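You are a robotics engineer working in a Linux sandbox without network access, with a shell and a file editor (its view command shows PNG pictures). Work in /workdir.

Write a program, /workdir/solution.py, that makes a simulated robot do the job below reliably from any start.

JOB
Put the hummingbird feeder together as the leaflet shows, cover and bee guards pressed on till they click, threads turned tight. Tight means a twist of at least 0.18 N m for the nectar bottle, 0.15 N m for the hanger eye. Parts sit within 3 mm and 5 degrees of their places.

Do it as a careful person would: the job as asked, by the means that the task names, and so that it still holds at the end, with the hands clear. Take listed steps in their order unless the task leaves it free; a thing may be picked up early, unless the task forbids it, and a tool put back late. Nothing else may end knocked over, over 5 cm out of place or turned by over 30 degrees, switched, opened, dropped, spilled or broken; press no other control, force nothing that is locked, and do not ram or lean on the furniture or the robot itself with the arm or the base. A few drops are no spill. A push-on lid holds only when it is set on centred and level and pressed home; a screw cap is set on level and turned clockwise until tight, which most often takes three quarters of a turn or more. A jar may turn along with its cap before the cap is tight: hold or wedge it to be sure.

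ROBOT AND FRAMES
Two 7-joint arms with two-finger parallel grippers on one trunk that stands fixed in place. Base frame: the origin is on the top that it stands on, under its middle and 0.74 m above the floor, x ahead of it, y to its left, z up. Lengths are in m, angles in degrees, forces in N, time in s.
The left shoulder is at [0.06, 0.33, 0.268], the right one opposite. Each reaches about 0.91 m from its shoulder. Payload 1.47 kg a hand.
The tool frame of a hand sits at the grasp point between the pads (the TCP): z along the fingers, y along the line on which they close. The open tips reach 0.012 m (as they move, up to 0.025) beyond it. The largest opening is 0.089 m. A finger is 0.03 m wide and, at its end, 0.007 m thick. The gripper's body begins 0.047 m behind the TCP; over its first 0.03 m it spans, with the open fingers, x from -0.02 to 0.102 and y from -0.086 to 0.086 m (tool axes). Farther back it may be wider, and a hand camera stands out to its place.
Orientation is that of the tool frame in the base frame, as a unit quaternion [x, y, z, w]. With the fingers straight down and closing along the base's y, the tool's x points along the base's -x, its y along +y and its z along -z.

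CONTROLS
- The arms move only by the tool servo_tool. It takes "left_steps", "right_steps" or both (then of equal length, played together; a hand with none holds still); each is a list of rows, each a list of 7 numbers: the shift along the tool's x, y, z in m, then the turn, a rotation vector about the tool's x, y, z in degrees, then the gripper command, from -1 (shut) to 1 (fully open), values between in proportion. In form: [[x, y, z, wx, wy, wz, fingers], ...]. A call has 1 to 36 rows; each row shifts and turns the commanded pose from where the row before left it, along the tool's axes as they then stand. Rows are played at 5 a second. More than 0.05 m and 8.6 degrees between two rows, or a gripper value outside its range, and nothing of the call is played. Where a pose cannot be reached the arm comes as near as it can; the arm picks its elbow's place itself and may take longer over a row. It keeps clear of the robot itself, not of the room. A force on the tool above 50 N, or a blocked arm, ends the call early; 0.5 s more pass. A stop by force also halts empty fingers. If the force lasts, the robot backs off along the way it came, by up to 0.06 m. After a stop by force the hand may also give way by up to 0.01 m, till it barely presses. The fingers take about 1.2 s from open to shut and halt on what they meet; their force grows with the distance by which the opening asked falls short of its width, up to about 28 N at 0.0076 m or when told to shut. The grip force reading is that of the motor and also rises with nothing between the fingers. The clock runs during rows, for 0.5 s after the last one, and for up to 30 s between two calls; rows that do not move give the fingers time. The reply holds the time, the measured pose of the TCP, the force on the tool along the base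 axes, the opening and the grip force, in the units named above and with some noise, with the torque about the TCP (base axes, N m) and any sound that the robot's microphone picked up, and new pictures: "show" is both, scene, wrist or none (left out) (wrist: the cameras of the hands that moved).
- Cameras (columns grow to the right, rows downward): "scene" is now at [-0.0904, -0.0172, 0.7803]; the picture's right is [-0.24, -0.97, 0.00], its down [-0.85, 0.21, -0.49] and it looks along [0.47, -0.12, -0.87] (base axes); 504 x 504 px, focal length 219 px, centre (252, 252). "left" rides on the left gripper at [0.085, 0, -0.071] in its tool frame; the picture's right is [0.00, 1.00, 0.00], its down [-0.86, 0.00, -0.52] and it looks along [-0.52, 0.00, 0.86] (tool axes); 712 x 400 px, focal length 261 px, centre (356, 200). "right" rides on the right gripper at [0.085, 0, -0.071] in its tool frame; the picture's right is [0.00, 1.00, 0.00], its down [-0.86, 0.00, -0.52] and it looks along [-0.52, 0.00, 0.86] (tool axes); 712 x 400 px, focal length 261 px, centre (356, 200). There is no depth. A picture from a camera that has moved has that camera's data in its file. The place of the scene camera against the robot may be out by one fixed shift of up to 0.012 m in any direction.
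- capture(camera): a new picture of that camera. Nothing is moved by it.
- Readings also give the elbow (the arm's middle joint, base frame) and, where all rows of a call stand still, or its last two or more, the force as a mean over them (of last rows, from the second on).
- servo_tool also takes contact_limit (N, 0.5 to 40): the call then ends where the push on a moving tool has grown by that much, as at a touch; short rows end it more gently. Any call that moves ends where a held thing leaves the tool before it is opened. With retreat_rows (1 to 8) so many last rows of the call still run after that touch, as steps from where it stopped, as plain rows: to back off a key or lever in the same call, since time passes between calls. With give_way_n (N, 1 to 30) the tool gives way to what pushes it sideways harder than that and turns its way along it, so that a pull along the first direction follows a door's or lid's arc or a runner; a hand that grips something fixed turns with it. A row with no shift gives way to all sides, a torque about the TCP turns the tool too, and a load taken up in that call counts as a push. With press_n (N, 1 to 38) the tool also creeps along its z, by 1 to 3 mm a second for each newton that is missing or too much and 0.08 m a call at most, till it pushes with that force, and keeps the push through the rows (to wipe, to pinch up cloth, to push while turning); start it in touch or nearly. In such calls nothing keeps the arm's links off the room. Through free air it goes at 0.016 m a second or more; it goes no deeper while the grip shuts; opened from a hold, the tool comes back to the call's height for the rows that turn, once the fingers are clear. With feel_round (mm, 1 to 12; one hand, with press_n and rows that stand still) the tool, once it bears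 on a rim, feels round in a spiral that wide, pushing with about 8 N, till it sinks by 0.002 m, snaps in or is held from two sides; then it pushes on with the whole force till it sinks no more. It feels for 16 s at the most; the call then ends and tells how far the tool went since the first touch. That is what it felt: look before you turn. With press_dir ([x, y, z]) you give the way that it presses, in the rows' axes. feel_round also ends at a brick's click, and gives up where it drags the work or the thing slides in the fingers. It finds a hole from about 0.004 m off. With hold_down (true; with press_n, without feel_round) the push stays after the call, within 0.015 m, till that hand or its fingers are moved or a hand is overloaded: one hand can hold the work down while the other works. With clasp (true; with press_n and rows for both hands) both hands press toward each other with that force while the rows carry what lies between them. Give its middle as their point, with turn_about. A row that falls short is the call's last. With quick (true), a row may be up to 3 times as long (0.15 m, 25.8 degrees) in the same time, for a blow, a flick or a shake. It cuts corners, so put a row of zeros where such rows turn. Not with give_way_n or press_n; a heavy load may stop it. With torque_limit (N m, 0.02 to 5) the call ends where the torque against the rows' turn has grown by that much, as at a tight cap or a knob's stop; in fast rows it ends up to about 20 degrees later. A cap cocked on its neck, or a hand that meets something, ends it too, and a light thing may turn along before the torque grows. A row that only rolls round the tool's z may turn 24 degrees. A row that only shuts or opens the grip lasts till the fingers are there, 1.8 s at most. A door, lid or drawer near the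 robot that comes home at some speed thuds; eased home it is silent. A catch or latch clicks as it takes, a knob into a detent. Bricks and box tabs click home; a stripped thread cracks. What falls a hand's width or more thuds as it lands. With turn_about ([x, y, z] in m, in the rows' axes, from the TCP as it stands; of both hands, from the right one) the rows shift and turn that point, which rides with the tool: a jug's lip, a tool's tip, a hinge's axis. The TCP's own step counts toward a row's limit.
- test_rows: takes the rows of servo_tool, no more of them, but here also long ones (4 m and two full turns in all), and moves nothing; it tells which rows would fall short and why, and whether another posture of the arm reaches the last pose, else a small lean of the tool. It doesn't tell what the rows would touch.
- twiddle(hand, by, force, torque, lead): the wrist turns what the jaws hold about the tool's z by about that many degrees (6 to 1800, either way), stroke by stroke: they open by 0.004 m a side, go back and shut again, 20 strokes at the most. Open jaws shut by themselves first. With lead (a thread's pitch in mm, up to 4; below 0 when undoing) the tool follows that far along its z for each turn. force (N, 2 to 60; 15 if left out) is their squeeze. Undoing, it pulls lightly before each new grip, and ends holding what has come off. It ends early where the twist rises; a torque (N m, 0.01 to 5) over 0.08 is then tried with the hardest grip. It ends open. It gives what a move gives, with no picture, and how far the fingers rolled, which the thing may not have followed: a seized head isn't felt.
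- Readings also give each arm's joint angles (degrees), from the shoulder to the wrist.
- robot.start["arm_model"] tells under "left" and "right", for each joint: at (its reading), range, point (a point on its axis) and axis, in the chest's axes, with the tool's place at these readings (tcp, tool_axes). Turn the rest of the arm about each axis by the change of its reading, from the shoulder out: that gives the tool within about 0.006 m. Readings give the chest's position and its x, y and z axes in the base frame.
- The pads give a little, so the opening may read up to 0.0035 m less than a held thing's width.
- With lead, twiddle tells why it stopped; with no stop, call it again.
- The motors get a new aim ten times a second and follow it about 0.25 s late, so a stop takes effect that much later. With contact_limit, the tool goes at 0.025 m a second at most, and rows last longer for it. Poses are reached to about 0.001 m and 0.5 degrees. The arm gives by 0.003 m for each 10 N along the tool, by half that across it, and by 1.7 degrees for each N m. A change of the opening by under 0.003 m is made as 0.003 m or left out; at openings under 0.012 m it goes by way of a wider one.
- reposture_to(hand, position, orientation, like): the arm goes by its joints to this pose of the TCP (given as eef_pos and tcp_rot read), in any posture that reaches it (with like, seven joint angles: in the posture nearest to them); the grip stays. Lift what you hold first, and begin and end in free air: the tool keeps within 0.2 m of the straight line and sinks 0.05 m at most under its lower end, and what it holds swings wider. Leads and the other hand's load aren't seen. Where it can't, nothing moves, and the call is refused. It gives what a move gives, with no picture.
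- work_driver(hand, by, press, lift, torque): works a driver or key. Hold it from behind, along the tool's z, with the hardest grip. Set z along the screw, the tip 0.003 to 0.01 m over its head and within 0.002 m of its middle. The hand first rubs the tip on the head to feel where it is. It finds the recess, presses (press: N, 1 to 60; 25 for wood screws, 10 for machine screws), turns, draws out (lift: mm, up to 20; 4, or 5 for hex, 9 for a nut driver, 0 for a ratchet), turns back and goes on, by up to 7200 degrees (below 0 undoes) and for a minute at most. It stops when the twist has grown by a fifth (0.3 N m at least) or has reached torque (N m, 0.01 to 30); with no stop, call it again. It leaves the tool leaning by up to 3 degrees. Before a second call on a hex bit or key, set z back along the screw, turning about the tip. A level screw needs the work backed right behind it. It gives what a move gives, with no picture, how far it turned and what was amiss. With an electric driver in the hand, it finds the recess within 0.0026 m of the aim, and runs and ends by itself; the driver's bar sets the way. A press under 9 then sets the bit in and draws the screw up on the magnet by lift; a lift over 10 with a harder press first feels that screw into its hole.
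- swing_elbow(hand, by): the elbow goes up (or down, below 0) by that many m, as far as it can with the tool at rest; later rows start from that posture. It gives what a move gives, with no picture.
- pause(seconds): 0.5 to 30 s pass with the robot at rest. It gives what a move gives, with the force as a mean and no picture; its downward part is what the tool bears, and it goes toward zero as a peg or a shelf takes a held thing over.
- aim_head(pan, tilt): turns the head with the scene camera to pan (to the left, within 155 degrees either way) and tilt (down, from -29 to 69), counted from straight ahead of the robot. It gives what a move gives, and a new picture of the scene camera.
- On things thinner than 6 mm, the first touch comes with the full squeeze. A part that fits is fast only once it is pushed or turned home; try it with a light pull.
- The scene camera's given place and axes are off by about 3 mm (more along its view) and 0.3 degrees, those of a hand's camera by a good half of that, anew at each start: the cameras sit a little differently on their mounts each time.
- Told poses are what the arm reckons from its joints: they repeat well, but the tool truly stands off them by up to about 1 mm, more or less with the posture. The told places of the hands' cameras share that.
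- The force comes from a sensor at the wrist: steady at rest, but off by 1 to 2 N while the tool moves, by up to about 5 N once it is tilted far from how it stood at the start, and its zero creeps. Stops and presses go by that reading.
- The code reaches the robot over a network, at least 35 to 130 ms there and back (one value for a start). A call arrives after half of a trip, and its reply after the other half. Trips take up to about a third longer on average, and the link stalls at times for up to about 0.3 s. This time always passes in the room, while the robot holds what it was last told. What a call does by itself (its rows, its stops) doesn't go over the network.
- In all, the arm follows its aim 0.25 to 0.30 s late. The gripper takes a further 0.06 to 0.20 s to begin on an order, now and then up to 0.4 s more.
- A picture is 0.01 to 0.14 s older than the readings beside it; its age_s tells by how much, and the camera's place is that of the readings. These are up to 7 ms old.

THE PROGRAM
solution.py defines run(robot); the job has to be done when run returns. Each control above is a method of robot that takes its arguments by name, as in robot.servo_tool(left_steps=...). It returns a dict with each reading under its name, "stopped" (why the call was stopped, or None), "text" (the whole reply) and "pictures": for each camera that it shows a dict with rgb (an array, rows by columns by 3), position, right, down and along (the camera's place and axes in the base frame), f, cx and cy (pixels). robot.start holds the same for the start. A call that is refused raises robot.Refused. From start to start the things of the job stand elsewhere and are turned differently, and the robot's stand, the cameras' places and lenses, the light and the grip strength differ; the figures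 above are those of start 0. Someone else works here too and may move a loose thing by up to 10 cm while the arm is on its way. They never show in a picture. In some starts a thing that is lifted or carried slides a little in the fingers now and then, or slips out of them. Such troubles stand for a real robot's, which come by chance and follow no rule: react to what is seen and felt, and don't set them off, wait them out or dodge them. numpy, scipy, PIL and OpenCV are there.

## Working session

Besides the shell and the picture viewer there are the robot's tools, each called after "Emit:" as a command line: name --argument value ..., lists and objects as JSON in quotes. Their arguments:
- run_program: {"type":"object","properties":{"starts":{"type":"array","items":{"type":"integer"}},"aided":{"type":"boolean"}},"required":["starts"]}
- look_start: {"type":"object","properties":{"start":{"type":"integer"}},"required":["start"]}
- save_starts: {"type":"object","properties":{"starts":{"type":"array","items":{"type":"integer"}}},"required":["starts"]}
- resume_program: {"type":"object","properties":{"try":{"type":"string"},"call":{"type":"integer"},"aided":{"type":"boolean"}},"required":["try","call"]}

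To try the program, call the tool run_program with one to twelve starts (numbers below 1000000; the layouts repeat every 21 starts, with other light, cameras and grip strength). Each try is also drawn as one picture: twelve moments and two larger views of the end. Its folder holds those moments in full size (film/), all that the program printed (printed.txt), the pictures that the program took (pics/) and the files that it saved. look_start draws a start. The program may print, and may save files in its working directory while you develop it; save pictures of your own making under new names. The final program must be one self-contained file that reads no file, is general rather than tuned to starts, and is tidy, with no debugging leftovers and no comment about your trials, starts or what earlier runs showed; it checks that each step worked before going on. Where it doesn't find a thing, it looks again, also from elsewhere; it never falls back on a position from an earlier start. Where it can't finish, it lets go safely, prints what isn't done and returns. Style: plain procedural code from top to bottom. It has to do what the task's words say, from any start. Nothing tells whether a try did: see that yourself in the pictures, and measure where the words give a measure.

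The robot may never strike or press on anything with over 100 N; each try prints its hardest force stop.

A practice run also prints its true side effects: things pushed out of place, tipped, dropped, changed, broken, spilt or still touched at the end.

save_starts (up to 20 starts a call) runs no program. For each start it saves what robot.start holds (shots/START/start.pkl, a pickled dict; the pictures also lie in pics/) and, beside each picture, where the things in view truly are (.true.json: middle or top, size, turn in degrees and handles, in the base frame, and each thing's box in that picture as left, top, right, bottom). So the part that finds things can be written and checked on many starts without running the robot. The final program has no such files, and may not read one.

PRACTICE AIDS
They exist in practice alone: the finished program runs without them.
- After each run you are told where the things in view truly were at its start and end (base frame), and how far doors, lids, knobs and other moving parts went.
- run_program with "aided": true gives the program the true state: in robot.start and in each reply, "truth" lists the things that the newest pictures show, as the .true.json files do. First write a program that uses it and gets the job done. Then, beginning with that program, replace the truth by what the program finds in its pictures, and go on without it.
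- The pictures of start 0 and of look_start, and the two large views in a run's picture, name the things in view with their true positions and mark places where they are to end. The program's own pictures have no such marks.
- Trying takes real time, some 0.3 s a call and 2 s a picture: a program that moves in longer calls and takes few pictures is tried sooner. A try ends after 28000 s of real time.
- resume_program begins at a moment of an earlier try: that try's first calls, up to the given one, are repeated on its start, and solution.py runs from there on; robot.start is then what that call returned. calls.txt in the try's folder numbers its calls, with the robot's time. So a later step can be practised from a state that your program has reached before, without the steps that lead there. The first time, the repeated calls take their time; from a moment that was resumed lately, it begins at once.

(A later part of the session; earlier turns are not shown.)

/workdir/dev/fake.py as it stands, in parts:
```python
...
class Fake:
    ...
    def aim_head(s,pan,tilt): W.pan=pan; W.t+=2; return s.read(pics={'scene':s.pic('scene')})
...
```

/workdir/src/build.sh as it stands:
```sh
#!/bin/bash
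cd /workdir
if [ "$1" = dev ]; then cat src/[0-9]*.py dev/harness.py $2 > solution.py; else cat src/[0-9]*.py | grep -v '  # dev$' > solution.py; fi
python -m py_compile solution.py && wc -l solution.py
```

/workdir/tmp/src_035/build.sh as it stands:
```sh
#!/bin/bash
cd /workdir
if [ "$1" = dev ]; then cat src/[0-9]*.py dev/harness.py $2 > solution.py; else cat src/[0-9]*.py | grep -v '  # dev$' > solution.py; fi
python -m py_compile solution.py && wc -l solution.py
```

Emit:
run_program --starts '[153,154,155,156,157,158,159,160,161,162,163,164]'

```text
start 153: the program ran to its end; ended at 1007 s after 661 calls; force stops 0; side effects: none; picture: runs/036_start153/film.png
truly, at the start (base frame, m): feeder basin middle [0.331, -0.176, 0.017], turned 123.0 degrees; perch ring middle [0.495, -0.322, 0.006], turned 135.0 degrees; feeder flower middle [0.499, -0.103, 0.004], turned 65.0 degrees; feeder flower middle [0.799, -0.394, 0.004], turned -22.0 degrees; feeder flower middle [0.599, -0.138, 0.004], turned -160.0 degrees; feeder flower middle [0.665, -0.206, 0.004], turned 40.0 degrees; feeder flower middle [0.696, -0.358, 0.004], turned -112.0 degrees; ant moat middle [0.617, -0.454, 0.007], turned 171.0 degrees; feeder cover middle [0.27, 0.062, 0.018], turned -44.0 degrees; bee guard middle [0.483, 0.017, 0.007], turned 80.0 degrees; bee guard middle [0.376, 0.017, 0.007], turned 50.0 degrees; nectar bottle middle [0.162, -0.121, 0.026], turned -130.0 degrees; hanger eye middle [0.094, 0.137, 0.011], turned -139.0 degrees; leaflet middle [0.352, -0.517, 0.133], turned 134.0 degrees
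truly, at the end (base frame, m): feeder basin middle [0.341, -0.175, 0.017], turned 87.0 degrees; perch ring middle [0.342, -0.174, 0.014], turned -81.0 degrees; feeder flower middle [0.363, -0.216, 0.042], turned 28.0 degrees; feeder flower middle [0.3, -0.155, 0.042], turned 28.0 degrees; feeder flower middle [0.348, -0.13, 0.042], turned 100.0 degrees; feeder flower middle [0.309, -0.208, 0.042], turned 27.0 degrees; feeder flower middle [0.387, -0.168, 0.042], turned -117.0 degrees; ant moat middle [0.341, -0.175, 0.18], turned -149.0 degrees; feeder cover middle [0.341, -0.175, 0.041], turned 136.0 degrees; bee guard middle [0.387, -0.167, 0.053], turned 61.0 degrees; bee guard middle [0.3, -0.155, 0.053], turned 29.0 degrees; bee guard middle [0.348, -0.13, 0.053], turned 19.0 degrees; nectar bottle middle [0.341, -0.175, 0.113], turned -108.0 degrees; hanger eye middle [0.341, -0.175, 0.204], turned 75.0 degrees; leaflet middle [0.352, -0.517, 0.133], turned 134.0 degrees
Setback: the grip on the flower is 0 mm wide.
The feeder is assembled.

start 154: the program ran to its end; ended at 927 s after 589 calls; force stops 0; side effects: none; picture: runs/036_start154/film.png
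truly, at the start (base frame, m): feeder basin middle [0.33, -0.115, 0.017], turned 42.0 degrees; perch ring middle [0.477, -0.355, 0.006], turned -40.0 degrees; feeder flower middle [0.632, -0.221, 0.004], turned 71.0 degrees; feeder flower middle [0.692, -0.26, 0.004], turned -85.0 degrees; feeder flower middle [0.393, 0.004, 0.004], turned -80.0 degrees; feeder flower middle [0.353, 0.106, 0.004], turned 179.0 degrees; feeder flower middle [0.521, -0.138, 0.004], turned -47.0 degrees; ant moat middle [0.594, -0.455, 0.007], turned 104.0 degrees; feeder cover middle [0.118, -0.174, 0.018], turned 143.0 degrees; bee guard middle [0.228, 0.174, 0.007], turned -13.0 degrees; bee guard middle [0.406, -0.213, 0.007], turned 99.0 degrees; nectar bottle middle [0.282, 0.01, 0.026], turned 50.0 degrees; hanger eye middle [0.22, 0.1, 0.011], turned -13.0 degrees; leaflet middle [0.315, -0.556, 0.133], turned 139.0 degrees
truly, at the end (base frame, m): feeder basin middle [0.333, -0.116, 0.017], turned 28.0 degrees; perch ring middle [0.333, -0.116, 0.014], turned 112.0 degrees; feeder flower middle [0.337, -0.162, 0.042], turned 149.0 degrees; feeder flower middle [0.303, -0.082, 0.042], turned 4.0 degrees; feeder flower middle [0.378, -0.126, 0.042], turned -139.0 degrees; feeder flower middle [0.291, -0.134, 0.042], turned 148.0 degrees; feeder flower middle [0.357, -0.077, 0.042], turned -67.0 degrees; ant moat middle [0.334, -0.117, 0.18], turned 141.0 degrees; feeder cover middle [0.333, -0.116, 0.041], turned 113.0 degrees; bee guard middle [0.378, -0.127, 0.053], turned 107.0 degrees; bee guard middle [0.356, -0.077, 0.053], turned -63.0 degrees; bee guard middle [0.337, -0.162, 0.053], turned 86.0 degrees; bee guard middle [0.303, -0.082, 0.053], turned -38.0 degrees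; nectar bottle middle [0.333, -0.116, 0.113], turned 81.0 degrees; hanger eye middle [0.333, -0.116, 0.204], turned 71.0 degrees
The feeder is assembled.

start 155: the program ran to its end; ended at 1128 s after 773 calls; force stops 0; side effects: none; picture: runs/036_start155/film.png
truly, at the start (base frame, m): feeder basin middle [0.44, 0.153, 0.017], turned -171.0 degrees; perch ring middle [0.654, 0.11, 0.006], turned -105.0 degrees; feeder flower middle [0.626, 0.341, 0.004], turned -38.0 degrees; feeder flower middle [0.814, 0.214, 0.004], turned -112.0 degrees; feeder flower middle [0.535, 0.265, 0.004], turned 117.0 degrees; feeder flower middle [0.738, 0.3, 0.004], turned -36.0 degrees; feeder flower middle [0.34, 0.357, 0.004], turned 114.0 degrees; ant moat middle [0.864, 0.29, 0.007], turned 93.0 degrees; feeder cover middle [0.232, 0.192, 0.018], turned -3.0 degrees; bee guard middle [0.412, 0.261, 0.007], turned 141.0 degrees; bee guard middle [0.255, 0.365, 0.007], turned 97.0 degrees; bee guard middle [0.335, 0.304, 0.007], turned -169.0 degrees; nectar bottle middle [0.168, 0.009, 0.026], turned 6.0 degrees; hanger eye middle [0.294, -0.033, 0.011], turned -126.0 degrees; leaflet middle [0.579, -0.209, 0.133], turned 166.0 degrees
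truly, at the end (base frame, m): feeder basin middle [0.446, 0.158, 0.017], turned 131.0 degrees; perch ring middle [0.446, 0.158, 0.014], turned -26.0 degrees; feeder flower middle [0.405, 0.137, 0.042], turned -64.0 degrees; feeder flower middle [0.466, 0.199, 0.042], turned 9.0 degrees; feeder flower middle [0.413, 0.191, 0.042], turned 9.0 degrees; feeder flower middle [0.453, 0.112, 0.042], turned 152.0 degrees; ant moat middle [0.447, 0.158, 0.18], turned 175.0 degrees; feeder cover middle [0.446, 0.158, 0.041], turned -99.0 degrees; bee guard middle [0.405, 0.137, 0.053], turned 72.0 degrees; bee guard middle [0.413, 0.19, 0.053], turned -19.0 degrees; bee guard middle [0.453, 0.113, 0.053], turned -137.0 degrees; bee guard middle [0.467, 0.199, 0.053], turned 102.0 degrees; nectar bottle middle [0.446, 0.158, 0.113], turned 5.0 degrees; hanger eye middle [0.446, 0.158, 0.204], turned -30.0 degrees
Setback: the grip on the flower is 0 mm wide.
Setback: the guard is nowhere to be seen.
Setback: the eye slipped.
The feeder is assembled.

start 156: the program ran to its end; ended at 873 s after 605 calls; force stops 0; side effects: none; picture: runs/036_start156/film.png
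truly, at the start (base frame, m): feeder basin middle [0.411, 0.197, 0.017], turned 24.0 degrees; perch ring middle [0.62, 0.078, 0.006], turned 178.0 degrees; feeder flower middle [0.758, 0.119, 0.004], turned 118.0 degrees; feeder flower middle [0.757, 0.055, 0.004], turned -177.0 degrees; feeder flower middle [0.705, 0.339, 0.004], turned -175.0 degrees; feeder flower middle [0.49, 0.342, 0.004], turned 153.0 degrees; ant moat middle [0.692, 0.227, 0.007], turned 110.0 degrees; feeder cover middle [0.305, -0.075, 0.018], turned 4.0 degrees; nectar bottle middle [0.012, 0.205, 0.026], turned 143.0 degrees; hanger eye middle [0.105, -0.03, 0.011], turned 140.0 degrees; leaflet middle [0.661, -0.165, 0.133], turned 171.0 degrees
truly, at the end (base frame, m): feeder basin middle [0.412, 0.198, 0.017], turned 21.0 degrees; perch ring middle [0.412, 0.198, 0.014], turned -141.0 degrees; feeder flower middle [0.454, 0.214, 0.042], turned 38.0 degrees; feeder flower middle [0.368, 0.211, 0.042], turned -178.0 degrees; feeder flower middle [0.386, 0.16, 0.042], turned -177.0 degrees; feeder flower middle [0.41, 0.244, 0.042], turned -177.0 degrees; ant moat middle [0.412, 0.199, 0.18], turned 106.0 degrees; feeder cover middle [0.412, 0.198, 0.041], turned 3.0 degrees; bee guard middle [0.409, 0.244, 0.053], turned 39.0 degrees; bee guard middle [0.386, 0.16, 0.053], turned -81.0 degrees; bee guard middle [0.367, 0.211, 0.053], turned -110.0 degrees; bee guard middle [0.455, 0.215, 0.053], turned 104.0 degrees; nectar bottle middle [0.412, 0.198, 0.113], turned -101.0 degrees; hanger eye middle [0.412, 0.198, 0.204], turned 128.0 degrees
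The feeder is assembled.

start 157: the program ran to its end; ended at 1006 s after 670 calls; force stops 0; side effects: none; picture: runs/036_start157/film.png
truly, at the start (base frame, m): feeder basin middle [0.309, 0.127, 0.017], turned 174.0 degrees; perch ring middle [0.519, 0.132, 0.006], turned -178.0 degrees; feeder flower middle [0.598, 0.267, 0.004], turned 131.0 degrees; feeder flower middle [0.426, 0.348, 0.004], turned 28.0 degrees; feeder flower middle [0.36, 0.247, 0.004], turned 88.0 degrees; feeder flower middle [0.758, 0.285, 0.004], turned 8.0 degrees; ant moat middle [0.669, 0.072, 0.007], turned -91.0 degrees; feeder cover middle [-0.11, 0.262, 0.018], turned -48.0 degrees; bee guard middle [0.278, 0.368, 0.007], turned 83.0 degrees; bee guard middle [0.267, 0.266, 0.007], turned -120.0 degrees; nectar bottle middle [-0.177, 0.059, 0.026], turned 90.0 degrees; hanger eye middle [0.151, 0.19, 0.011], turned -64.0 degrees; leaflet middle [0.497, -0.129, 0.133], turned 176.0 degrees
truly, at the end (base frame, m): feeder basin middle [0.309, 0.125, 0.017], turned 158.0 degrees; perch ring middle [0.309, 0.125, 0.014], turned 158.0 degrees; feeder flower middle [0.344, 0.095, 0.042], turned 50.0 degrees; feeder flower middle [0.264, 0.129, 0.042], turned -95.0 degrees; feeder flower middle [0.292, 0.083, 0.042], turned 50.0 degrees; feeder flower middle [0.348, 0.149, 0.042], turned 51.0 degrees; feeder flower middle [0.299, 0.17, 0.042], turned -23.0 degrees; ant moat middle [0.31, 0.125, 0.18], turned -57.0 degrees; feeder cover middle [0.309, 0.125, 0.041], turned -130.0 degrees; bee guard middle [0.263, 0.129, 0.053], turned -41.0 degrees; bee guard middle [0.298, 0.17, 0.053], turned 169.0 degrees; bee guard middle [0.348, 0.15, 0.053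], turned -148.0 degrees; bee guard middle [0.344, 0.096, 0.053], turned -125.0 degrees; bee guard middle [0.292, 0.083, 0.053], turned 126.0 degrees; nectar bottle middle [0.309, 0.125, 0.113], turned 172.0 degrees; hanger eye middle [0.309, 0.125, 0.204], turned -148.0 degrees
Setback: the eye slipped.
The feeder is assembled.

start 158: the program ran to its end; ended at 940 s after 667 calls; force stops 0; side effects: none; picture: runs/036_start158/film.png
truly, at the start (base frame, m): feeder basin middle [0.476, -0.186, 0.017], turned -19.0 degrees; perch ring middle [0.277, -0.114, 0.006], turned 5.0 degrees; feeder flower middle [0.309, -0.32, 0.004], turned 78.0 degrees; feeder flower middle [0.359, -0.38, 0.004], turned -50.0 degrees; feeder flower middle [0.448, -0.34, 0.004], turned -39.0 degrees; feeder flower middle [0.44, -0.062, 0.004], turned -50.0 degrees; feeder flower middle [0.205, -0.253, 0.004], turned 83.0 degrees; ant moat middle [0.078, -0.192, 0.007], turned -2.0 degrees; feeder cover middle [0.698, -0.036, 0.018], turned 99.0 degrees; bee guard middle [0.714, -0.241, 0.007], turned 80.0 degrees; bee guard middle [0.545, -0.362, 0.007], turned 94.0 degrees; bee guard middle [0.574, -0.064, 0.007], turned -162.0 degrees; bee guard middle [0.746, -0.143, 0.007], turned 91.0 degrees; bee guard middle [0.497, -0.343, 0.007], turned -31.0 degrees; nectar bottle middle [0.871, -0.058, 0.026], turned 78.0 degrees; hanger eye middle [0.619, -0.294, 0.011], turned -24.0 degrees
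truly, at the end (base frame, m): feeder basin middle [0.486, -0.24, 0.017], turned -13.0 degrees; perch ring middle [0.486, -0.241, 0.014], turned -37.0 degrees; feeder flower middle [0.474, -0.103, 0.038], turned 96.0 degrees; feeder flower middle [0.439, -0.025, 0.054], turned -56.0 degrees; feeder flower middle [0.463, -0.042, 0.099], turned 42.0 degrees; feeder flower middle [0.485, -0.09, 0.089], turned 159.0 degrees; ant moat middle [0.33, 0.018, 0.007], turned 44.0 degrees; feeder cover middle [0.461, -0.065, 0.06], turned -66.0 degrees; bee guard middle [0.473, -0.037, 0.097], turned -63.0 degrees; bee guard middle [0.449, -0.02, 0.051], turned 134.0 degrees; bee guard middle [0.484, -0.098, 0.036], turned 114.0 degrees; bee guard middle [0.494, -0.085, 0.087], turned -50.0 degrees; nectar bottle middle [0.523, -0.033, 0.039], turned -120.0 degrees; hanger eye middle [0.399, -0.096, 0.011], turned 123.0 degrees; leaflet middle [0.365, 0.146, 0.133], turned -5.0 degrees
Setback: the fingers came down on something at the eye.
Setback: the feeder cannot be made out.
Setback: the right arm did not get through.
Setback: the right arm did not get through.
Setback: the right arm did not get through.
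Setback: the fingers came down on something at the eye.
Setback: the fingers came down on something at the eye.
Setback: the feeder cannot be made out.
Setback: the right arm did not get through.
Setback: the right arm did not get through.
Setback: the right arm did not get through.
Setback: the right arm did not get through.
Setback: the feeder cannot be made out.
Setback: the right arm did not get through.
Setback: the eye lies otherwise than it seemed.
Not done: a catch that has popped open, eye

start 159: the program ran to its end; ended at 1044 s after 682 calls; force stops 0; side effects: none; picture: runs/036_start159/film.png
truly, at the start (base frame, m): feeder basin middle [0.217, 0.192, 0.017], turned 179.0 degrees; perch ring middle [0.238, -0.035, 0.006], turned 179.0 degrees; feeder flower middle [0.399, -0.023, 0.004], turned 11.0 degrees; feeder flower middle [0.031, -0.147, 0.004], turned 162.0 degrees; feeder flower middle [0.206, -0.217, 0.004], turned 83.0 degrees; feeder flower middle [0.379, 0.079, 0.004], turned -122.0 degrees; feeder flower middle [0.089, 0.17, 0.004], turned 13.0 degrees; ant moat middle [0.345, -0.295, 0.007], turned 48.0 degrees; feeder cover middle [0.241, 0.373, 0.018], turned 66.0 degrees; bee guard middle [0.403, 0.15, 0.007], turned 158.0 degrees; bee guard middle [0.079, 0.427, 0.007], turned -40.0 degrees; bee guard middle [0.147, 0.555, 0.007], turned -58.0 degrees; bee guard middle [0.125, 0.616, 0.007], turned 47.0 degrees; nectar bottle middle [0.28, 0.525, 0.026], turned -163.0 degrees; hanger eye middle [0.397, 0.278, 0.011], turned -68.0 degrees
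truly, at the end (base frame, m): feeder basin middle [0.216, 0.192, 0.017], turned 166.0 degrees; perch ring middle [0.216, 0.191, 0.014], turned 15.0 degrees; feeder flower middle [0.253, 0.218, 0.042], turned 52.0 degrees; feeder flower middle [0.203, 0.236, 0.042], turned -91.0 degrees; feeder flower middle [0.201, 0.149, 0.042], turned -19.0 degrees; feeder flower middle [0.17, 0.193, 0.042], turned -163.0 degrees; feeder flower middle [0.252, 0.164, 0.042], turned -20.0 degrees; ant moat middle [0.216, 0.192, 0.18], turned 92.0 degrees; feeder cover middle [0.216, 0.192, 0.041], turned 161.0 degrees; bee guard middle [0.202, 0.236, 0.053], turned 146.0 degrees; bee guard middle [0.17, 0.193, 0.053], turned -161.0 degrees; bee guard middle [0.253, 0.219, 0.053], turned 156.0 degrees; bee guard middle [0.252, 0.164, 0.053], turned -26.0 degrees; bee guard middle [0.201, 0.149, 0.053], turned -132.0 degrees; nectar bottle middle [0.216, 0.192, 0.113], turned 90.0 degrees; hanger eye middle [0.216, 0.192, 0.204], turned 18.0 degrees
The feeder is assembled.

start 160: the program ran to its end; ended at 891 s after 608 calls; force stops 0; side effects: none; picture: runs/036_start160/film.png
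truly, at the start (base frame, m): feeder basin middle [0.394, -0.079, 0.017], turned -135.0 degrees; perch ring middle [0.522, -0.23, 0.006], turned -147.0 degrees; feeder flower middle [0.529, 0.039, 0.004], turned -86.0 degrees; feeder flower middle [0.702, -0.335, 0.004], turned -5.0 degrees; feeder flower middle [0.479, -0.018, 0.004], turned -27.0 degrees; feeder flower middle [0.731, -0.234, 0.004], turned 82.0 degrees; feeder flower middle [0.375, 0.118, 0.004], turned -131.0 degrees; ant moat middle [0.57, -0.421, 0.007], turned -160.0 degrees; feeder cover middle [0.128, -0.186, 0.018], turned 169.0 degrees; bee guard middle [0.318, 0.166, 0.007], turned -126.0 degrees; bee guard middle [0.444, 0.139, 0.007], turned 140.0 degrees; nectar bottle middle [0.252, 0.011, 0.026], turned -12.0 degrees; hanger eye middle [0.093, 0.05, 0.011], turned -27.0 degrees; leaflet middle [0.379, -0.514, 0.133], turned 139.0 degrees
truly, at the end (base frame, m): feeder basin middle [0.398, -0.083, 0.017], turned -162.0 degrees; perch ring middle [0.397, -0.083, 0.014], turned -73.0 degrees; feeder flower middle [0.37, -0.12, 0.042], turned -109.0 degrees; feeder flower middle [0.442, -0.071, 0.042], turned 34.0 degrees; feeder flower middle [0.424, -0.122, 0.042], turned -37.0 degrees; feeder flower middle [0.399, -0.038, 0.042], turned 33.0 degrees; feeder flower middle [0.355, -0.068, 0.042], turned 177.0 degrees; ant moat middle [0.398, -0.083, 0.18], turned -85.0 degrees; feeder cover middle [0.398, -0.083, 0.041], turned 142.0 degrees; bee guard middle [0.424, -0.121, 0.053], turned -145.0 degrees; bee guard middle [0.37, -0.12, 0.053], turned 29.0 degrees; bee guard middle [0.442, -0.07, 0.053], turned 37.0 degrees; bee guard middle [0.354, -0.068, 0.053], turned 109.0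 degrees; bee guard middle [0.399, -0.037, 0.053], turned -153.0 degrees; nectar bottle middle [0.398, -0.083, 0.113], turned 81.0 degrees; hanger eye middle [0.398, -0.083, 0.204], turned -70.0 degrees
Setback: the eye slipped.
The feeder is assembled.

start 161: the program ran to its end; ended at 828 s after 553 calls; force stops 0; side effects: none; picture: runs/036_start161/film.png
truly, at the start (base frame, m): feeder basin middle [0.403, -0.203, 0.017], turned -141.0 degrees; perch ring middle [0.569, -0.3, 0.006], turned -44.0 degrees; feeder flower middle [0.63, -0.475, 0.004], turned -162.0 degrees; feeder flower middle [0.598, -0.121, 0.004], turned 19.0 degrees; feeder flower middle [0.461, -0.075, 0.004], turned -94.0 degrees; feeder flower middle [0.671, -0.416, 0.004], turned 112.0 degrees; feeder flower middle [0.707, -0.344, 0.004], turned -99.0 degrees; ant moat middle [0.685, -0.165, 0.007], turned 50.0 degrees; feeder cover middle [0.248, -0.124, 0.018], turned -139.0 degrees; bee guard middle [0.514, -0.163, 0.007], turned -121.0 degrees; bee guard middle [0.656, -0.064, 0.007], turned -48.0 degrees; nectar bottle middle [0.171, 0.057, 0.026], turned 115.0 degrees; hanger eye middle [0.493, 0.064, 0.011], turned 23.0 degrees; leaflet middle [0.389, -0.526, 0.133], turned 135.0 degrees
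truly, at the end (base frame, m): feeder basin middle [0.4, -0.208, 0.017], turned -159.0 degrees; perch ring middle [0.4, -0.207, 0.014], turned 36.0 degrees; feeder flower middle [0.426, -0.171, 0.042], turned 145.0 degrees; feeder flower middle [0.444, -0.221, 0.042], turned 1.0 degrees; feeder flower middle [0.356, -0.223, 0.042], turned -143.0 degrees; feeder flower middle [0.372, -0.171, 0.042], turned -143.0 degrees; ant moat middle [0.4, -0.208, 0.18], turned 10.0 degrees; feeder cover middle [0.4, -0.208, 0.041], turned -179.0 degrees; bee guard middle [0.356, -0.223, 0.053], turned -114.0 degrees; bee guard middle [0.372, -0.171, 0.053], turned 72.0 degrees; bee guard middle [0.444, -0.221, 0.053], turned -67.0 degrees; bee guard middle [0.426, -0.17, 0.053], turned -88.0 degrees; nectar bottle middle [0.4, -0.208, 0.113], turned 55.0 degrees; hanger eye middle [0.4, -0.208, 0.204], turned 67.0 degrees; leaflet middle [0.389, -0.526, 0.133], turned 135.0 degrees
The feeder is assembled.

start 162: the program ran to its end; ended at 881 s after 588 calls; force stops 0; side effects: none; picture: runs/036_start162/film.png
truly, at the start (base frame, m): feeder basin middle [0.309, -0.188, 0.017], turned 44.0 degrees; perch ring middle [0.46, -0.339, 0.006], turned 135.0 degrees; feeder flower middle [0.454, -0.154, 0.004], turned 102.0 degrees; feeder flower middle [0.678, -0.368, 0.004], turned 78.0 degrees; feeder flower middle [0.562, -0.166, 0.004], turned -44.0 degrees; feeder flower middle [0.714, -0.246, 0.004], turned -44.0 degrees; feeder flower middle [0.651, -0.295, 0.004], turned -120.0 degrees; ant moat middle [0.528, -0.502, 0.007], turned -22.0 degrees; feeder cover middle [0.12, -0.09, 0.018], turned -45.0 degrees; bee guard middle [0.432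, -0.198, 0.007], turned 119.0 degrees; bee guard middle [0.515, -0.067, 0.007], turned 169.0 degrees; bee guard middle [0.435, -0.053, 0.007], turned 55.0 degrees; bee guard middle [0.381, 0.048, 0.007], turned -153.0 degrees; nectar bottle middle [0.139, 0.132, 0.026], turned -38.0 degrees; hanger eye middle [0.325, -0.008, 0.011], turned -139.0 degrees; leaflet middle [0.318, -0.589, 0.133], turned 116.0 degrees
truly, at the end (base frame, m): feeder basin middle [0.308, -0.189, 0.017], turned 9.0 degrees; perch ring middle [0.309, -0.188, 0.014], turned 92.0 degrees; feeder flower middle [0.263, -0.191, 0.042], turned 58.0 degrees; feeder flower middle [0.292, -0.146, 0.042], turned 57.0 degrees; feeder flower middle [0.347, -0.213, 0.042], turned -86.0 degrees; feeder flower middle [0.297, -0.233, 0.042], turned -87.0 degrees; feeder flower middle [0.344, -0.16, 0.042], turned 129.0 degrees; ant moat middle [0.309, -0.189, 0.18], turned -12.0 degrees; feeder cover middle [0.308, -0.189, 0.041], turned -51.0 degrees; bee guard middle [0.292, -0.146, 0.053], turned 50.0 degrees; bee guard middle [0.262, -0.191, 0.053], turned 135.0 degrees; bee guard middle [0.297, -0.233, 0.053], turned 169.0 degrees; bee guard middle [0.347, -0.214, 0.053], turned 11.0 degrees; bee guard middle [0.344, -0.16, 0.053], turned 174.0 degrees; nectar bottle middle [0.308, -0.189, 0.113], turned 66.0 degrees; hanger eye middle [0.308, -0.189, 0.204], turned -26.0 degrees
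The feeder is assembled.

start 163: the program ran to its end; ended at 1041 s after 695 calls; force stops 0; side effects: none; picture: runs/036_start163/film.png
truly, at the start (base frame, m): feeder basin middle [0.2, -0.152, 0.017], turned 101.0 degrees; perch ring middle [0.108, -0.496, 0.006], turned 6.0 degrees; feeder flower middle [0.274, -0.661, 0.004], turned -10.0 degrees; feeder flower middle [0.087, -0.218, 0.004], turned 158.0 degrees; feeder flower middle [0.333, -0.475, 0.004], turned -115.0 degrees; feeder flower middle [0.186, -0.275, 0.004], turned -31.0 degrees; ant moat middle [0.269, -0.359, 0.007], turned 48.0 degrees; feeder cover middle [0.173, 0.045, 0.018], turned 171.0 degrees; bee guard middle [0.285, 0.105, 0.007], turned 44.0 degrees; bee guard middle [0.357, -0.191, 0.007], turned -2.0 degrees; bee guard middle [0.303, 0.161, 0.007], turned -131.0 degrees; bee guard middle [0.337, 0.016, 0.007], turned 79.0 degrees; bee guard middle [0.281, 0.019, 0.007], turned 163.0 degrees; nectar bottle middle [0.187, 0.21, 0.026], turned -24.0 degrees; hanger eye middle [0.051, 0.157, 0.011], turned -54.0 degrees
truly, at the end (base frame, m): feeder basin middle [0.205, -0.153, 0.017], turned 76.0 degrees; perch ring middle [0.205, -0.153, 0.014], turned -164.0 degrees; feeder flower middle [0.222, -0.11, 0.042], turned 159.0 degrees; feeder flower middle [0.217, -0.198, 0.042], turned -57.0 degrees; feeder flower middle [0.251, -0.156, 0.042], turned 86.0 degrees; feeder flower middle [0.166, -0.178, 0.042], turned 87.0 degrees; feeder flower middle [0.169, -0.124, 0.042], turned 15.0 degrees; ant moat middle [0.205, -0.153, 0.18], turned 158.0 degrees; feeder cover middle [0.205, -0.153, 0.041], turned 123.0 degrees; bee guard middle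 [0.251, -0.156, 0.053], turned -30.0 degrees; bee guard middle [0.169, -0.125, 0.053], turned -16.0 degrees; bee guard middle [0.166, -0.179, 0.053], turned 69.0 degrees; bee guard middle [0.221, -0.11, 0.053], turned -8.0 degrees; bee guard middle [0.217, -0.198, 0.053], turned 112.0 degrees; nectar bottle middle [0.205, -0.153, 0.113], turned 103.0 degrees; hanger eye middle [0.205, -0.153, 0.204], turned 25.0 degrees
Setback: the ring needs another grip.
Setback: the grip on the eye is 29 mm wide.
The feeder is assembled.

start 164: the program ran to its end; ended at 949 s after 609 calls; force stops 0; side effects: none; picture: runs/036_start164/film.png
truly, at the start (base frame, m): feeder basin middle [0.381, -0.12, 0.017], turned 110.0 degrees; perch ring middle [0.578, -0.295, 0.006], turned 33.0 degrees; feeder flower middle [0.814, -0.269, 0.004], turned -10.0 degrees; feeder flower middle [0.626, -0.101, 0.004], turned -136.0 degrees; feeder flower middle [0.452, 0.031, 0.004], turned 153.0 degrees; feeder flower middle [0.557, -0.087, 0.004], turned 90.0 degrees; feeder flower middle [0.476, 0.097, 0.004], turned -123.0 degrees; ant moat middle [0.647, -0.477, 0.007], turned -60.0 degrees; feeder cover middle [0.171, -0.002, 0.018], turned -140.0 degrees; bee guard middle [0.503, -0.02, 0.007], turned 28.0 degrees; bee guard middle [0.427, 0.137, 0.007], turned 175.0 degrees; bee guard middle [0.399, 0.045, 0.007], turned -13.0 degrees; nectar bottle middle [0.03, 0.156, 0.026], turned 26.0 degrees; hanger eye middle [0.338, 0.047, 0.011], turned 155.0 degrees; leaflet middle [0.327, -0.462, 0.133], turned 131.0 degrees
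truly, at the end (base frame, m): feeder basin middle [0.38, -0.125, 0.017], turned 89.0 degrees; perch ring middle [0.381, -0.125, 0.014], turned 81.0 degrees; feeder flower middle [0.36, -0.166, 0.042], turned -27.0 degrees; feeder flower middle [0.421, -0.104, 0.042], turned -100.0 degrees; feeder flower middle [0.373, -0.08, 0.042], turned 117.0 degrees; feeder flower middle [0.413, -0.157, 0.042], turned 117.0 degrees; feeder flower middle [0.335, -0.118, 0.042], turned -99.0 degrees; ant moat middle [0.38, -0.126, 0.18], turned -29.0 degrees; feeder cover middle [0.38, -0.125, 0.041], turned 154.0 degrees; bee guard middle [0.372, -0.08, 0.053], turned 82.0 degrees; bee guard middle [0.36, -0.166, 0.053], turned 20.0 degrees; bee guard middle [0.335, -0.118, 0.053], turned 167.0 degrees; bee guard middle [0.413, -0.157, 0.053], turned -22.0 degrees; bee guard middle [0.421, -0.104, 0.053], turned -163.0 degrees; nectar bottle middle [0.38, -0.125, 0.113], turned 53.0 degrees; hanger eye middle [0.38, -0.125, 0.204], turned -150.0 degrees
Setback: the grip on the guard is 0 mm wide.
The feeder is assembled.
```

```bash
cd /workdir; ls runs/036_start158 runs/036_start158/pics | head -120 | tr '\n' ' '; wc -l runs/036_start158/calls.txt; grep -n -i -E 'pop|thud|stopped|short|reach' runs/036_start158/calls.txt | cut -c1-220 | tail -40; tail -5 runs/036_start158/calls.txt | cut -c1-300
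```

```text
runs/036_start158: calls.txt film film.png pics printed.txt solution.py  runs/036_start158/pics: 000_left.json 000_left.png 000_right.json 000_right.png 000_scene.json 000_scene.png 001_scene.json 001_scene.png 002_scene.json 002_scene.png 003_scene.json 003_scene.png 006_left.json 006_left.png 009_right.json 009_right.png 010_scene.json 010_scene.png 013_left.json 013_left.png 018_left.json 018_left.png 023_left.json 023_left.png 026_right.json 026_right.png 030_right.json 030_right.png 035_right.json 035_right.png 036_scene.json 036_scene.png 042_right.json 042_right.png 051_right.json 051_right.png 055_right.json 055_right.png 069_right.json 069_right.png 077_right.json 077_right.png 088_right.json 088_right.png 103_right.json 103_right.png 107_right.json 107_right.png 117_right.json 117_right.png 130_right.json 130_right.png 134_right.json 134_right.png 143_right.json 143_right.png 156_right.json 156_right.png 160_right.json 160_right.png 169_right.json 169_right.png 182_right.json 182_right.png 187_right.json 187_right.png 197_right.json 197_right.png 210_right.json 210_right.png 222_right.json 222_right.png 238_right.json 238_right.png 250_right.json 250_right.png 254_right.json 254_right.png 263_right.json 263_right.png 276_right.json 276_right.png 280_right.json 280_right.png 289_right.json 289_right.png 302_right.json 302_right.png 306_right.json 306_right.png 316_right.json 316_right.png 328_right.json 328_right.png 334_right.json 334_right.png 345_right.json 345_right.png 358_right.json 358_right.png 363_right.json 363_right.png 373_right.json 373_right.png 385_right.json 385_right.png 391_right.json 391_right.png 403_right.json 403_right.png 414_right.json 667 runs/036_start158/calls.txt
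663 936.2 s servo_tool
664 937.4 s reposture_to
665 938.2 s servo_tool
666 938.3 s capture
667 939.5 s servo_tool
```

View /workdir/runs/036_start158/film.png

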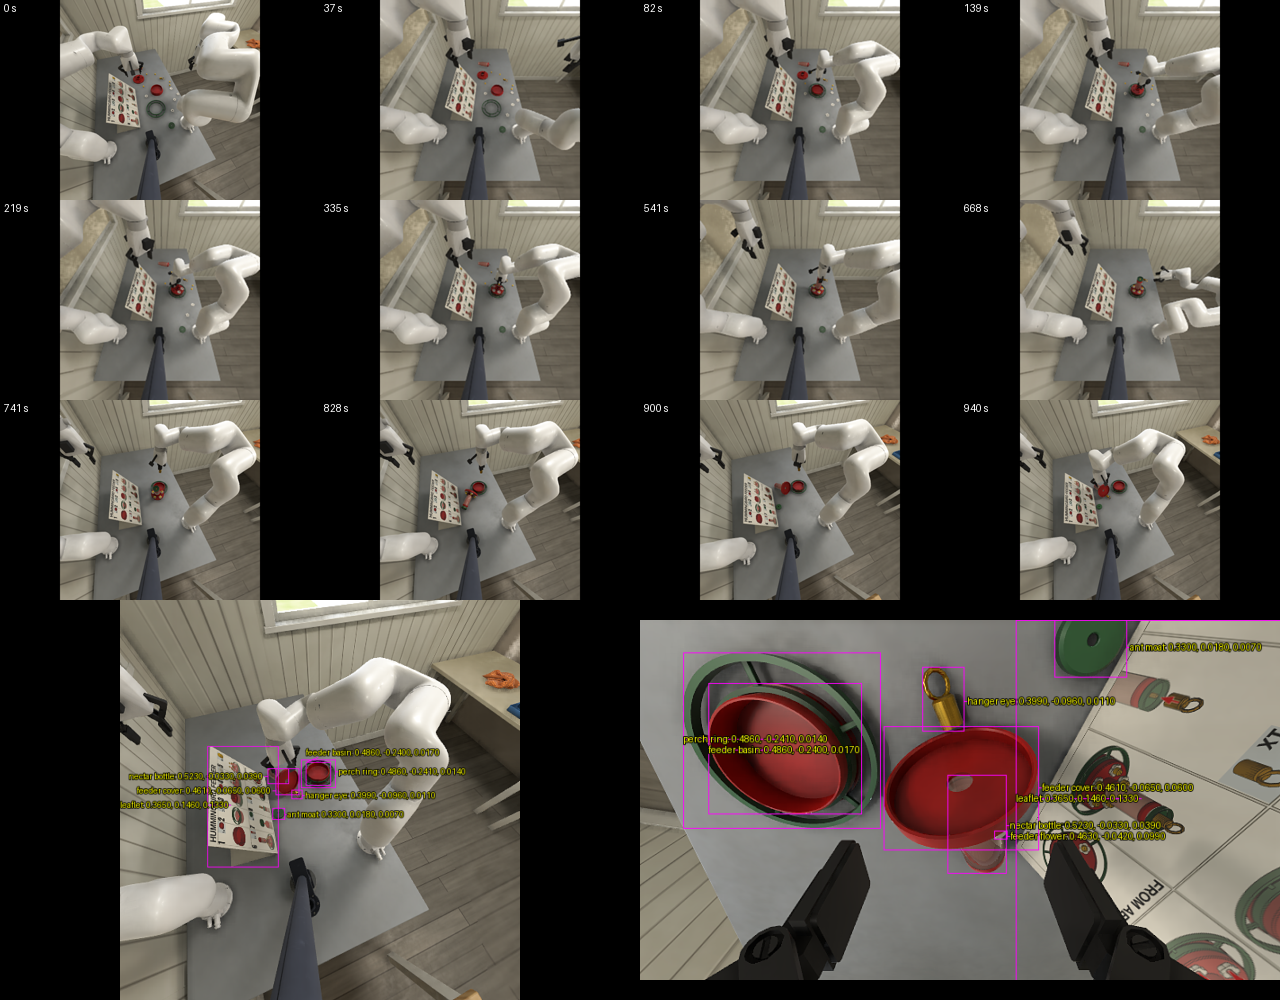

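```bash
cd /workdir; awk '$2>640 && $2<800' runs/036_start158/calls.txt | awk '{printf "%s:%s:%s ", $1,$2,substr($4,1,4)}'; echo; ls runs/036_start158/pics/*.png | awk -F/ '{print $NF}' | awk -F_ '$1>440' | tr '\n' ' '; cat runs/036_start158/pics/$(ls runs/036_start158/pics | grep json | tail -1)
```

```text
446:643.1:serv 447:646.3:serv 448:647.7:serv 449:649.1:serv 450:650.4:serv 451:651.7:serv 452:652.5:serv 453:652.6:capt 454:654.3:serv 455:656.6:repo 456:658.7:repo 457:661.2:repo 458:663.3:repo 459:665.6:repo 460:666.9:repo 461:668.2:repo 462:669.0:serv 463:669.1:capt 464:670.7:serv 465:673.3:serv 466:674.7:serv 467:675.7:serv 468:676.9:serv 469:679.2:repo 470:680.4:repo 471:681.7:repo 472:682.9:repo 473:684.1:repo 474:685.3:repo 475:686.5:repo 476:687.3:serv 477:687.4:capt 478:690.4:serv 479:693.2:serv 480:695.3:serv 481:696.5:serv 482:698.1:serv 483:699.6:serv 484:701.4:repo 485:703.1:repo 486:703.9:serv 487:704.0:capt 488:705.6:serv 489:706.8:serv 490:708.6:serv 491:709.5:serv 492:709.5:capt 493:710.6:serv 494:712.2:repo 495:713.0:serv 496:713.1:capt 497:715.0:serv 498:715.9:serv 499:716.0:capt 500:717.6:serv 501:721.0:serv 502:722.6:serv 503:723.6:serv 504:724.8:serv 505:727.9:repo 506:730.4:repo 507:732.0:repo 508:732.9:serv 509:732.9:capt 510:734.3:aim_ 511:735.7:repo 512:736.5:serv 513:736.6:capt 514:737.8:aim_ 515:739.2:repo 516:740.0:serv 517:740.1:capt 518:741.3:aim_ 519:742.8:repo 520:743.6:serv 521:743.7:capt 522:744.9:aim_ 523:746.3:repo 524:747.8:repo 525:748.6:serv 526:748.7:capt 527:750.4:serv 528:753.3:repo 529:754.1:serv 530:754.2:capt 531:757.5:serv 532:758.5:serv 533:761.2:repo 534:763.7:repo 535:764.5:serv 536:764.6:capt 537:767.9:serv 538:768.9:serv 539:771.3:repo 540:772.1:serv 541:772.2:capt 542:775.2:serv 543:776.8:serv 544:778.2:serv 545:779.8:serv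 546:781.5:serv 547:782.5:repo 548:783.4:serv 549:783.4:capt 550:785.1:serv 551:787.9:serv 552:788.9:serv 553:790.5:serv 554:791.3:serv 555:791.4:capt 556:792.4:serv 557:793.4:repo 558:794.1:serv 559:794.2:capt 560:796.0:serv 561:799.6:serv 
469_right.png 478_left.png 489_left.png 500_left.png 511_right.png 525_right.png 536_right.png 541_right.png 545_right.png 548_right.png 558_right.png 559_scene.png 562_right.png 563_scene.png 566_right.png 567_scene.png 570_right.png 571_scene.png 575_right.png 579_right.png 585_right.png 590_right.png 598_right.png 605_right.png 609_right.png 615_right.png 619_right.png 629_right.png 630_scene.png 633_right.png 634_scene.png 637_right.png 638_scene.png 641_right.png 642_scene.png 647_right.png 651_right.png 658_right.png 663_right.png 668_right.png 678_right.png 687_right.png 688_scene.png 691_right.png 692_scene.png 695_right.png 696_scene.png 699_right.png 700_scene.png 704_right.png 709_right.png 717_right.png {"position": [0.365, -0.0884, 0.2062], "right": [-0.2081, 0.9781, 0.0015], "down": [0.8384, 0.1777, 0.5153], "along": [0.5038, 0.1085, -0.857], "f": 261.2, "cx": 356.0, "cy": 200.0, "age_s": 0.051}
```

```bash
cd /workdir; python - <<'E'
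from PIL import Image, ImageDraw
import json
names=['500_left','511_right','525_right','536_right','541_right','545_right','548_right','558_right','562_right']
W=Image.new('RGB',(712*3*2//3,400*3*2//3))
for k,n in enumerate(names):
    im=Image.open(f'runs/036_start158/pics/{n}.png').convert('RGB').resize((474,266)); ImageDraw.Draw(im).text((5,5),n,fill='yellow')
    W.paste(im,(474*(k%3),266*(k//3))); j=json.load(open(f'runs/036_start158/pics/{n}.json')); print(n,j['position'],j['along'])
W.save('tmp/m.png')
E
```

```text
500_left [0.5447, -0.2349, 0.3302] [-0.4257, 0.3029, -0.8526]
511_right [0.5791, -0.3882, 0.2053] [0.1678, 0.4044, -0.8991]
525_right [0.3957, -0.0143, 0.1292] [-0.6709, -0.5996, -0.4362]
536_right [0.3406, -0.1452, 0.2064] [-0.351, 0.38, -0.8558]
541_right [0.3606, -0.1582, 0.1806] [-0.3613, 0.3606, -0.8599]
545_right [0.3639, -0.0997, 0.206] [-0.5151, 0.0018, -0.8572]
548_right [0.3441, -0.1417, 0.206] [-0.3651, 0.3658, -0.8561]
558_right [0.4238, -0.1503, 0.3415] [0.4219, -0.2946, -0.8574]
562_right [0.4342, -0.1429, 0.3417] [0.4219, -0.2947, -0.8574]
```

View /workdir/tmp/m.png

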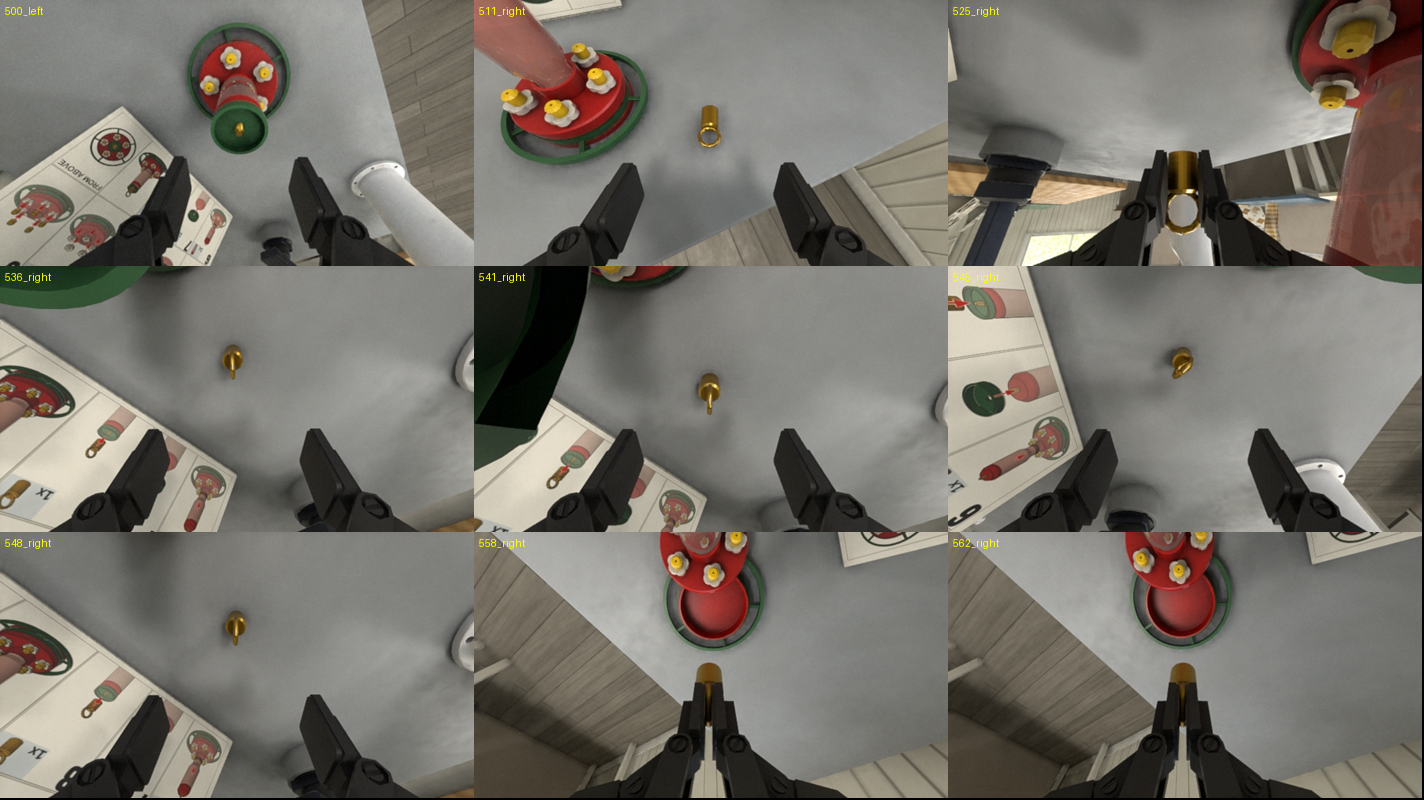

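```bash
cd /workdir; python - <<'E'
from PIL import Image
import json,numpy as np
def at(n,px,z):
    j=json.load(open(f'runs/036_start158/pics/{n}.json')); u,v=np.array(px)*712/474
    d=np.array(j['along'])+np.array(j['right'])*(u-356)/j['f']+np.array(j['down'])*(v-200)/j['f']
    p=np.array(j['position']); return (p+d*(z-p[2])/d[2]).round(3)
print('500 ring centre',at('500_left',(239,75),0.014),'moat',at('500_left',(240,130),0.187))
print('511 ring extremes',[at('511_right',p,0.014) for p in [(28,130),(173,90),(80,162),(120,52)]], 'eye',at('511_right',(235,120),0.011))
print('525 guards',at('525_right',(1350-948,42),0.059),at('525_right',(1332-948,97),0.059), 'ring',at('525_right',(1294-948,60),0.014))
print('536 eye',at('536_right',(233,355-266),0.02))
print('541 eye',at('541_right',(709-474,385-266),0.02),'ring',at('541_right',(620-474,285-266),0.014))
print('558 basin',at('558_right',(714-474,605-532),0.03))
E
```

```text
500 ring centre [ 0.483 -0.196  0.014] moat [ 0.474 -0.188  0.187]
511 ring extremes [array([ 0.378, -0.198,  0.014]), array([ 0.559, -0.206,  0.014]), array([ 0.437, -0.267,  0.014]), array([ 0.499, -0.098,  0.014])] eye [ 0.62  -0.282  0.011]
525 guards [ 0.406 -0.103  0.059] [ 0.391 -0.145  0.059] ring [ 0.379 -0.147  0.014]
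536 eye [ 0.305 -0.101  0.02 ]
541 eye [ 0.306 -0.101  0.02 ] ring [ 0.417 -0.113  0.014]
558 basin [ 0.481 -0.183  0.03 ]
```

```bash
cd /workdir; src/build.sh dev
```

```text
2361 solution.py
```

Emit:
run_program --starts '[158]' --aided true

```text
start 158: the program ran to its end; ended at 839 s after 569 calls; force stops 0; side effects: none; picture: runs/037_start158/film.png
truly, at the start (base frame, m): feeder basin middle [0.476, -0.186, 0.017], turned -19.0 degrees; perch ring middle [0.277, -0.114, 0.006], turned 5.0 degrees; feeder flower middle [0.309, -0.32, 0.004], turned 78.0 degrees; feeder flower middle [0.359, -0.38, 0.004], turned -50.0 degrees; feeder flower middle [0.448, -0.34, 0.004], turned -39.0 degrees; feeder flower middle [0.44, -0.062, 0.004], turned -50.0 degrees; feeder flower middle [0.205, -0.253, 0.004], turned 83.0 degrees; ant moat middle [0.078, -0.192, 0.007], turned -2.0 degrees; feeder cover middle [0.698, -0.036, 0.018], turned 99.0 degrees; bee guard middle [0.714, -0.241, 0.007], turned 80.0 degrees; bee guard middle [0.545, -0.362, 0.007], turned 94.0 degrees; bee guard middle [0.574, -0.064, 0.007], turned -162.0 degrees; bee guard middle [0.746, -0.143, 0.007], turned 91.0 degrees; bee guard middle [0.497, -0.343, 0.007], turned -31.0 degrees; nectar bottle middle [0.871, -0.058, 0.026], turned 78.0 degrees; hanger eye middle [0.619, -0.294, 0.011], turned -24.0 degrees
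truly, at the end (base frame, m): feeder basin middle [0.472, -0.191, 0.017], turned -47.0 degrees; perch ring middle [0.472, -0.19, 0.014], turned -70.0 degrees; feeder flower middle [0.471, -0.145, 0.042], turned 111.0 degrees; feeder flower middle [0.428, -0.179, 0.042], turned -105.0 degrees; feeder flower middle [0.516, -0.174, 0.042], turned -34.0 degrees; feeder flower middle [0.447, -0.229, 0.042], turned -105.0 degrees; feeder flower middle [0.501, -0.226, 0.042], turned 111.0 degrees; ant moat middle [0.473, -0.191, 0.18], turned 34.0 degrees; feeder cover middle [0.472, -0.191, 0.041], turned 147.0 degrees; bee guard middle [0.47, -0.145, 0.053], turned 125.0 degrees; bee guard middle [0.428, -0.179, 0.053], turned 90.0 degrees; bee guard middle [0.515, -0.175, 0.053], turned 171.0 degrees; bee guard middle [0.447, -0.23, 0.053], turned 147.0 degrees; bee guard middle [0.501, -0.227, 0.053], turned -35.0 degrees; nectar bottle middle [0.472, -0.191, 0.113], turned 69.0 degrees; hanger eye middle [0.472, -0.191, 0.204], turned 72.0 degrees
The feeder is assembled.
t 838.5 calls 569 pics 63 cpu 32
```

```bash
cd /workdir; cat > dev/probe.py <<'E'
import numpy as np
def run(robot):
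    r=robot.start
    print(r['t'], r['stopped'], [l for l in r['text'].split('\n') if 'heard' in l])
    print(r['right_joint angles'], r['left_joint angles'], r['right_eef_pos'], r['right_wrist_force'])
    o=robot.aim_head(pan=-15,tilt=55)
    print([(t['name'],t['centre'],t.get('tilt')) for t in o['truth'] if t['name'] in('feeder cover','ant moat','feeder basin')])
E
cp dev/probe.py solution.py
```

```text
(no output)
```

Emit:
resume_program --try "036_start158" --call 471 --aided true

```text
start 158: the program ran to its end; ended at 683 s after 1 calls; force stops 0; side effects: feeder hanger is still touched; picture: runs/038_start158/film.png
truly, at the start (base frame, m): feeder basin middle [0.476, -0.186, 0.017], turned -19.0 degrees; perch ring middle [0.277, -0.114, 0.006], turned 5.0 degrees; feeder flower middle [0.309, -0.32, 0.004], turned 78.0 degrees; feeder flower middle [0.359, -0.38, 0.004], turned -50.0 degrees; feeder flower middle [0.448, -0.34, 0.004], turned -39.0 degrees; feeder flower middle [0.44, -0.062, 0.004], turned -50.0 degrees; feeder flower middle [0.205, -0.253, 0.004], turned 83.0 degrees; ant moat middle [0.078, -0.192, 0.007], turned -2.0 degrees; feeder cover middle [0.698, -0.036, 0.018], turned 99.0 degrees; bee guard middle [0.714, -0.241, 0.007], turned 80.0 degrees; bee guard middle [0.545, -0.362, 0.007], turned 94.0 degrees; bee guard middle [0.574, -0.064, 0.007], turned -162.0 degrees; bee guard middle [0.746, -0.143, 0.007], turned 91.0 degrees; bee guard middle [0.497, -0.343, 0.007], turned -31.0 degrees; nectar bottle middle [0.871, -0.058, 0.026], turned 78.0 degrees; hanger eye middle [0.619, -0.294, 0.011], turned -24.0 degrees
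truly, at the end (base frame, m): feeder basin middle [0.474, -0.184, 0.017], turned -16.0 degrees; perch ring middle [0.463, -0.178, 0.032], turned -41.0 degrees; feeder flower middle [0.415, -0.128, 0.032], turned 133.0 degrees; feeder flower middle [0.464, -0.127, 0.055], turned -81.0 degrees; feeder flower middle [0.396, -0.178, 0.035], turned -4.0 degrees; feeder flower middle [0.433, -0.209, 0.059], turned -76.0 degrees; feeder cover middle [0.437, -0.164, 0.05], turned 37.0 degrees; bee guard middle [0.392, -0.176, 0.045], turned 157.0 degrees; bee guard middle [0.46, -0.125, 0.065], turned -143.0 degrees; bee guard middle [0.411, -0.126, 0.042], turned 15.0 degrees; bee guard middle [0.471, -0.175, 0.082], turned -15.0 degrees; nectar bottle middle [0.407, -0.15, 0.114], turned 99.0 degrees; hanger eye middle [0.403, -0.025, 0.11], turned -1.0 degrees; leaflet middle [0.365, 0.144, 0.133], turned -5.0 degrees
681.7 None []
[-20.3, -6.9, 65.4, 154.0, -1.2, -1.0, -45.4] [13.6, -14.3, 0.5, 91.5, 0.1, 102.9, 15.8] [0.395, -0.0151, 0.1252] [-0.2, 0.3, 0.8]
[('feeder basin', [0.474, -0.184, 0.017], 0), ('feeder cover', [0.437, -0.164, 0.05], 27)]
```

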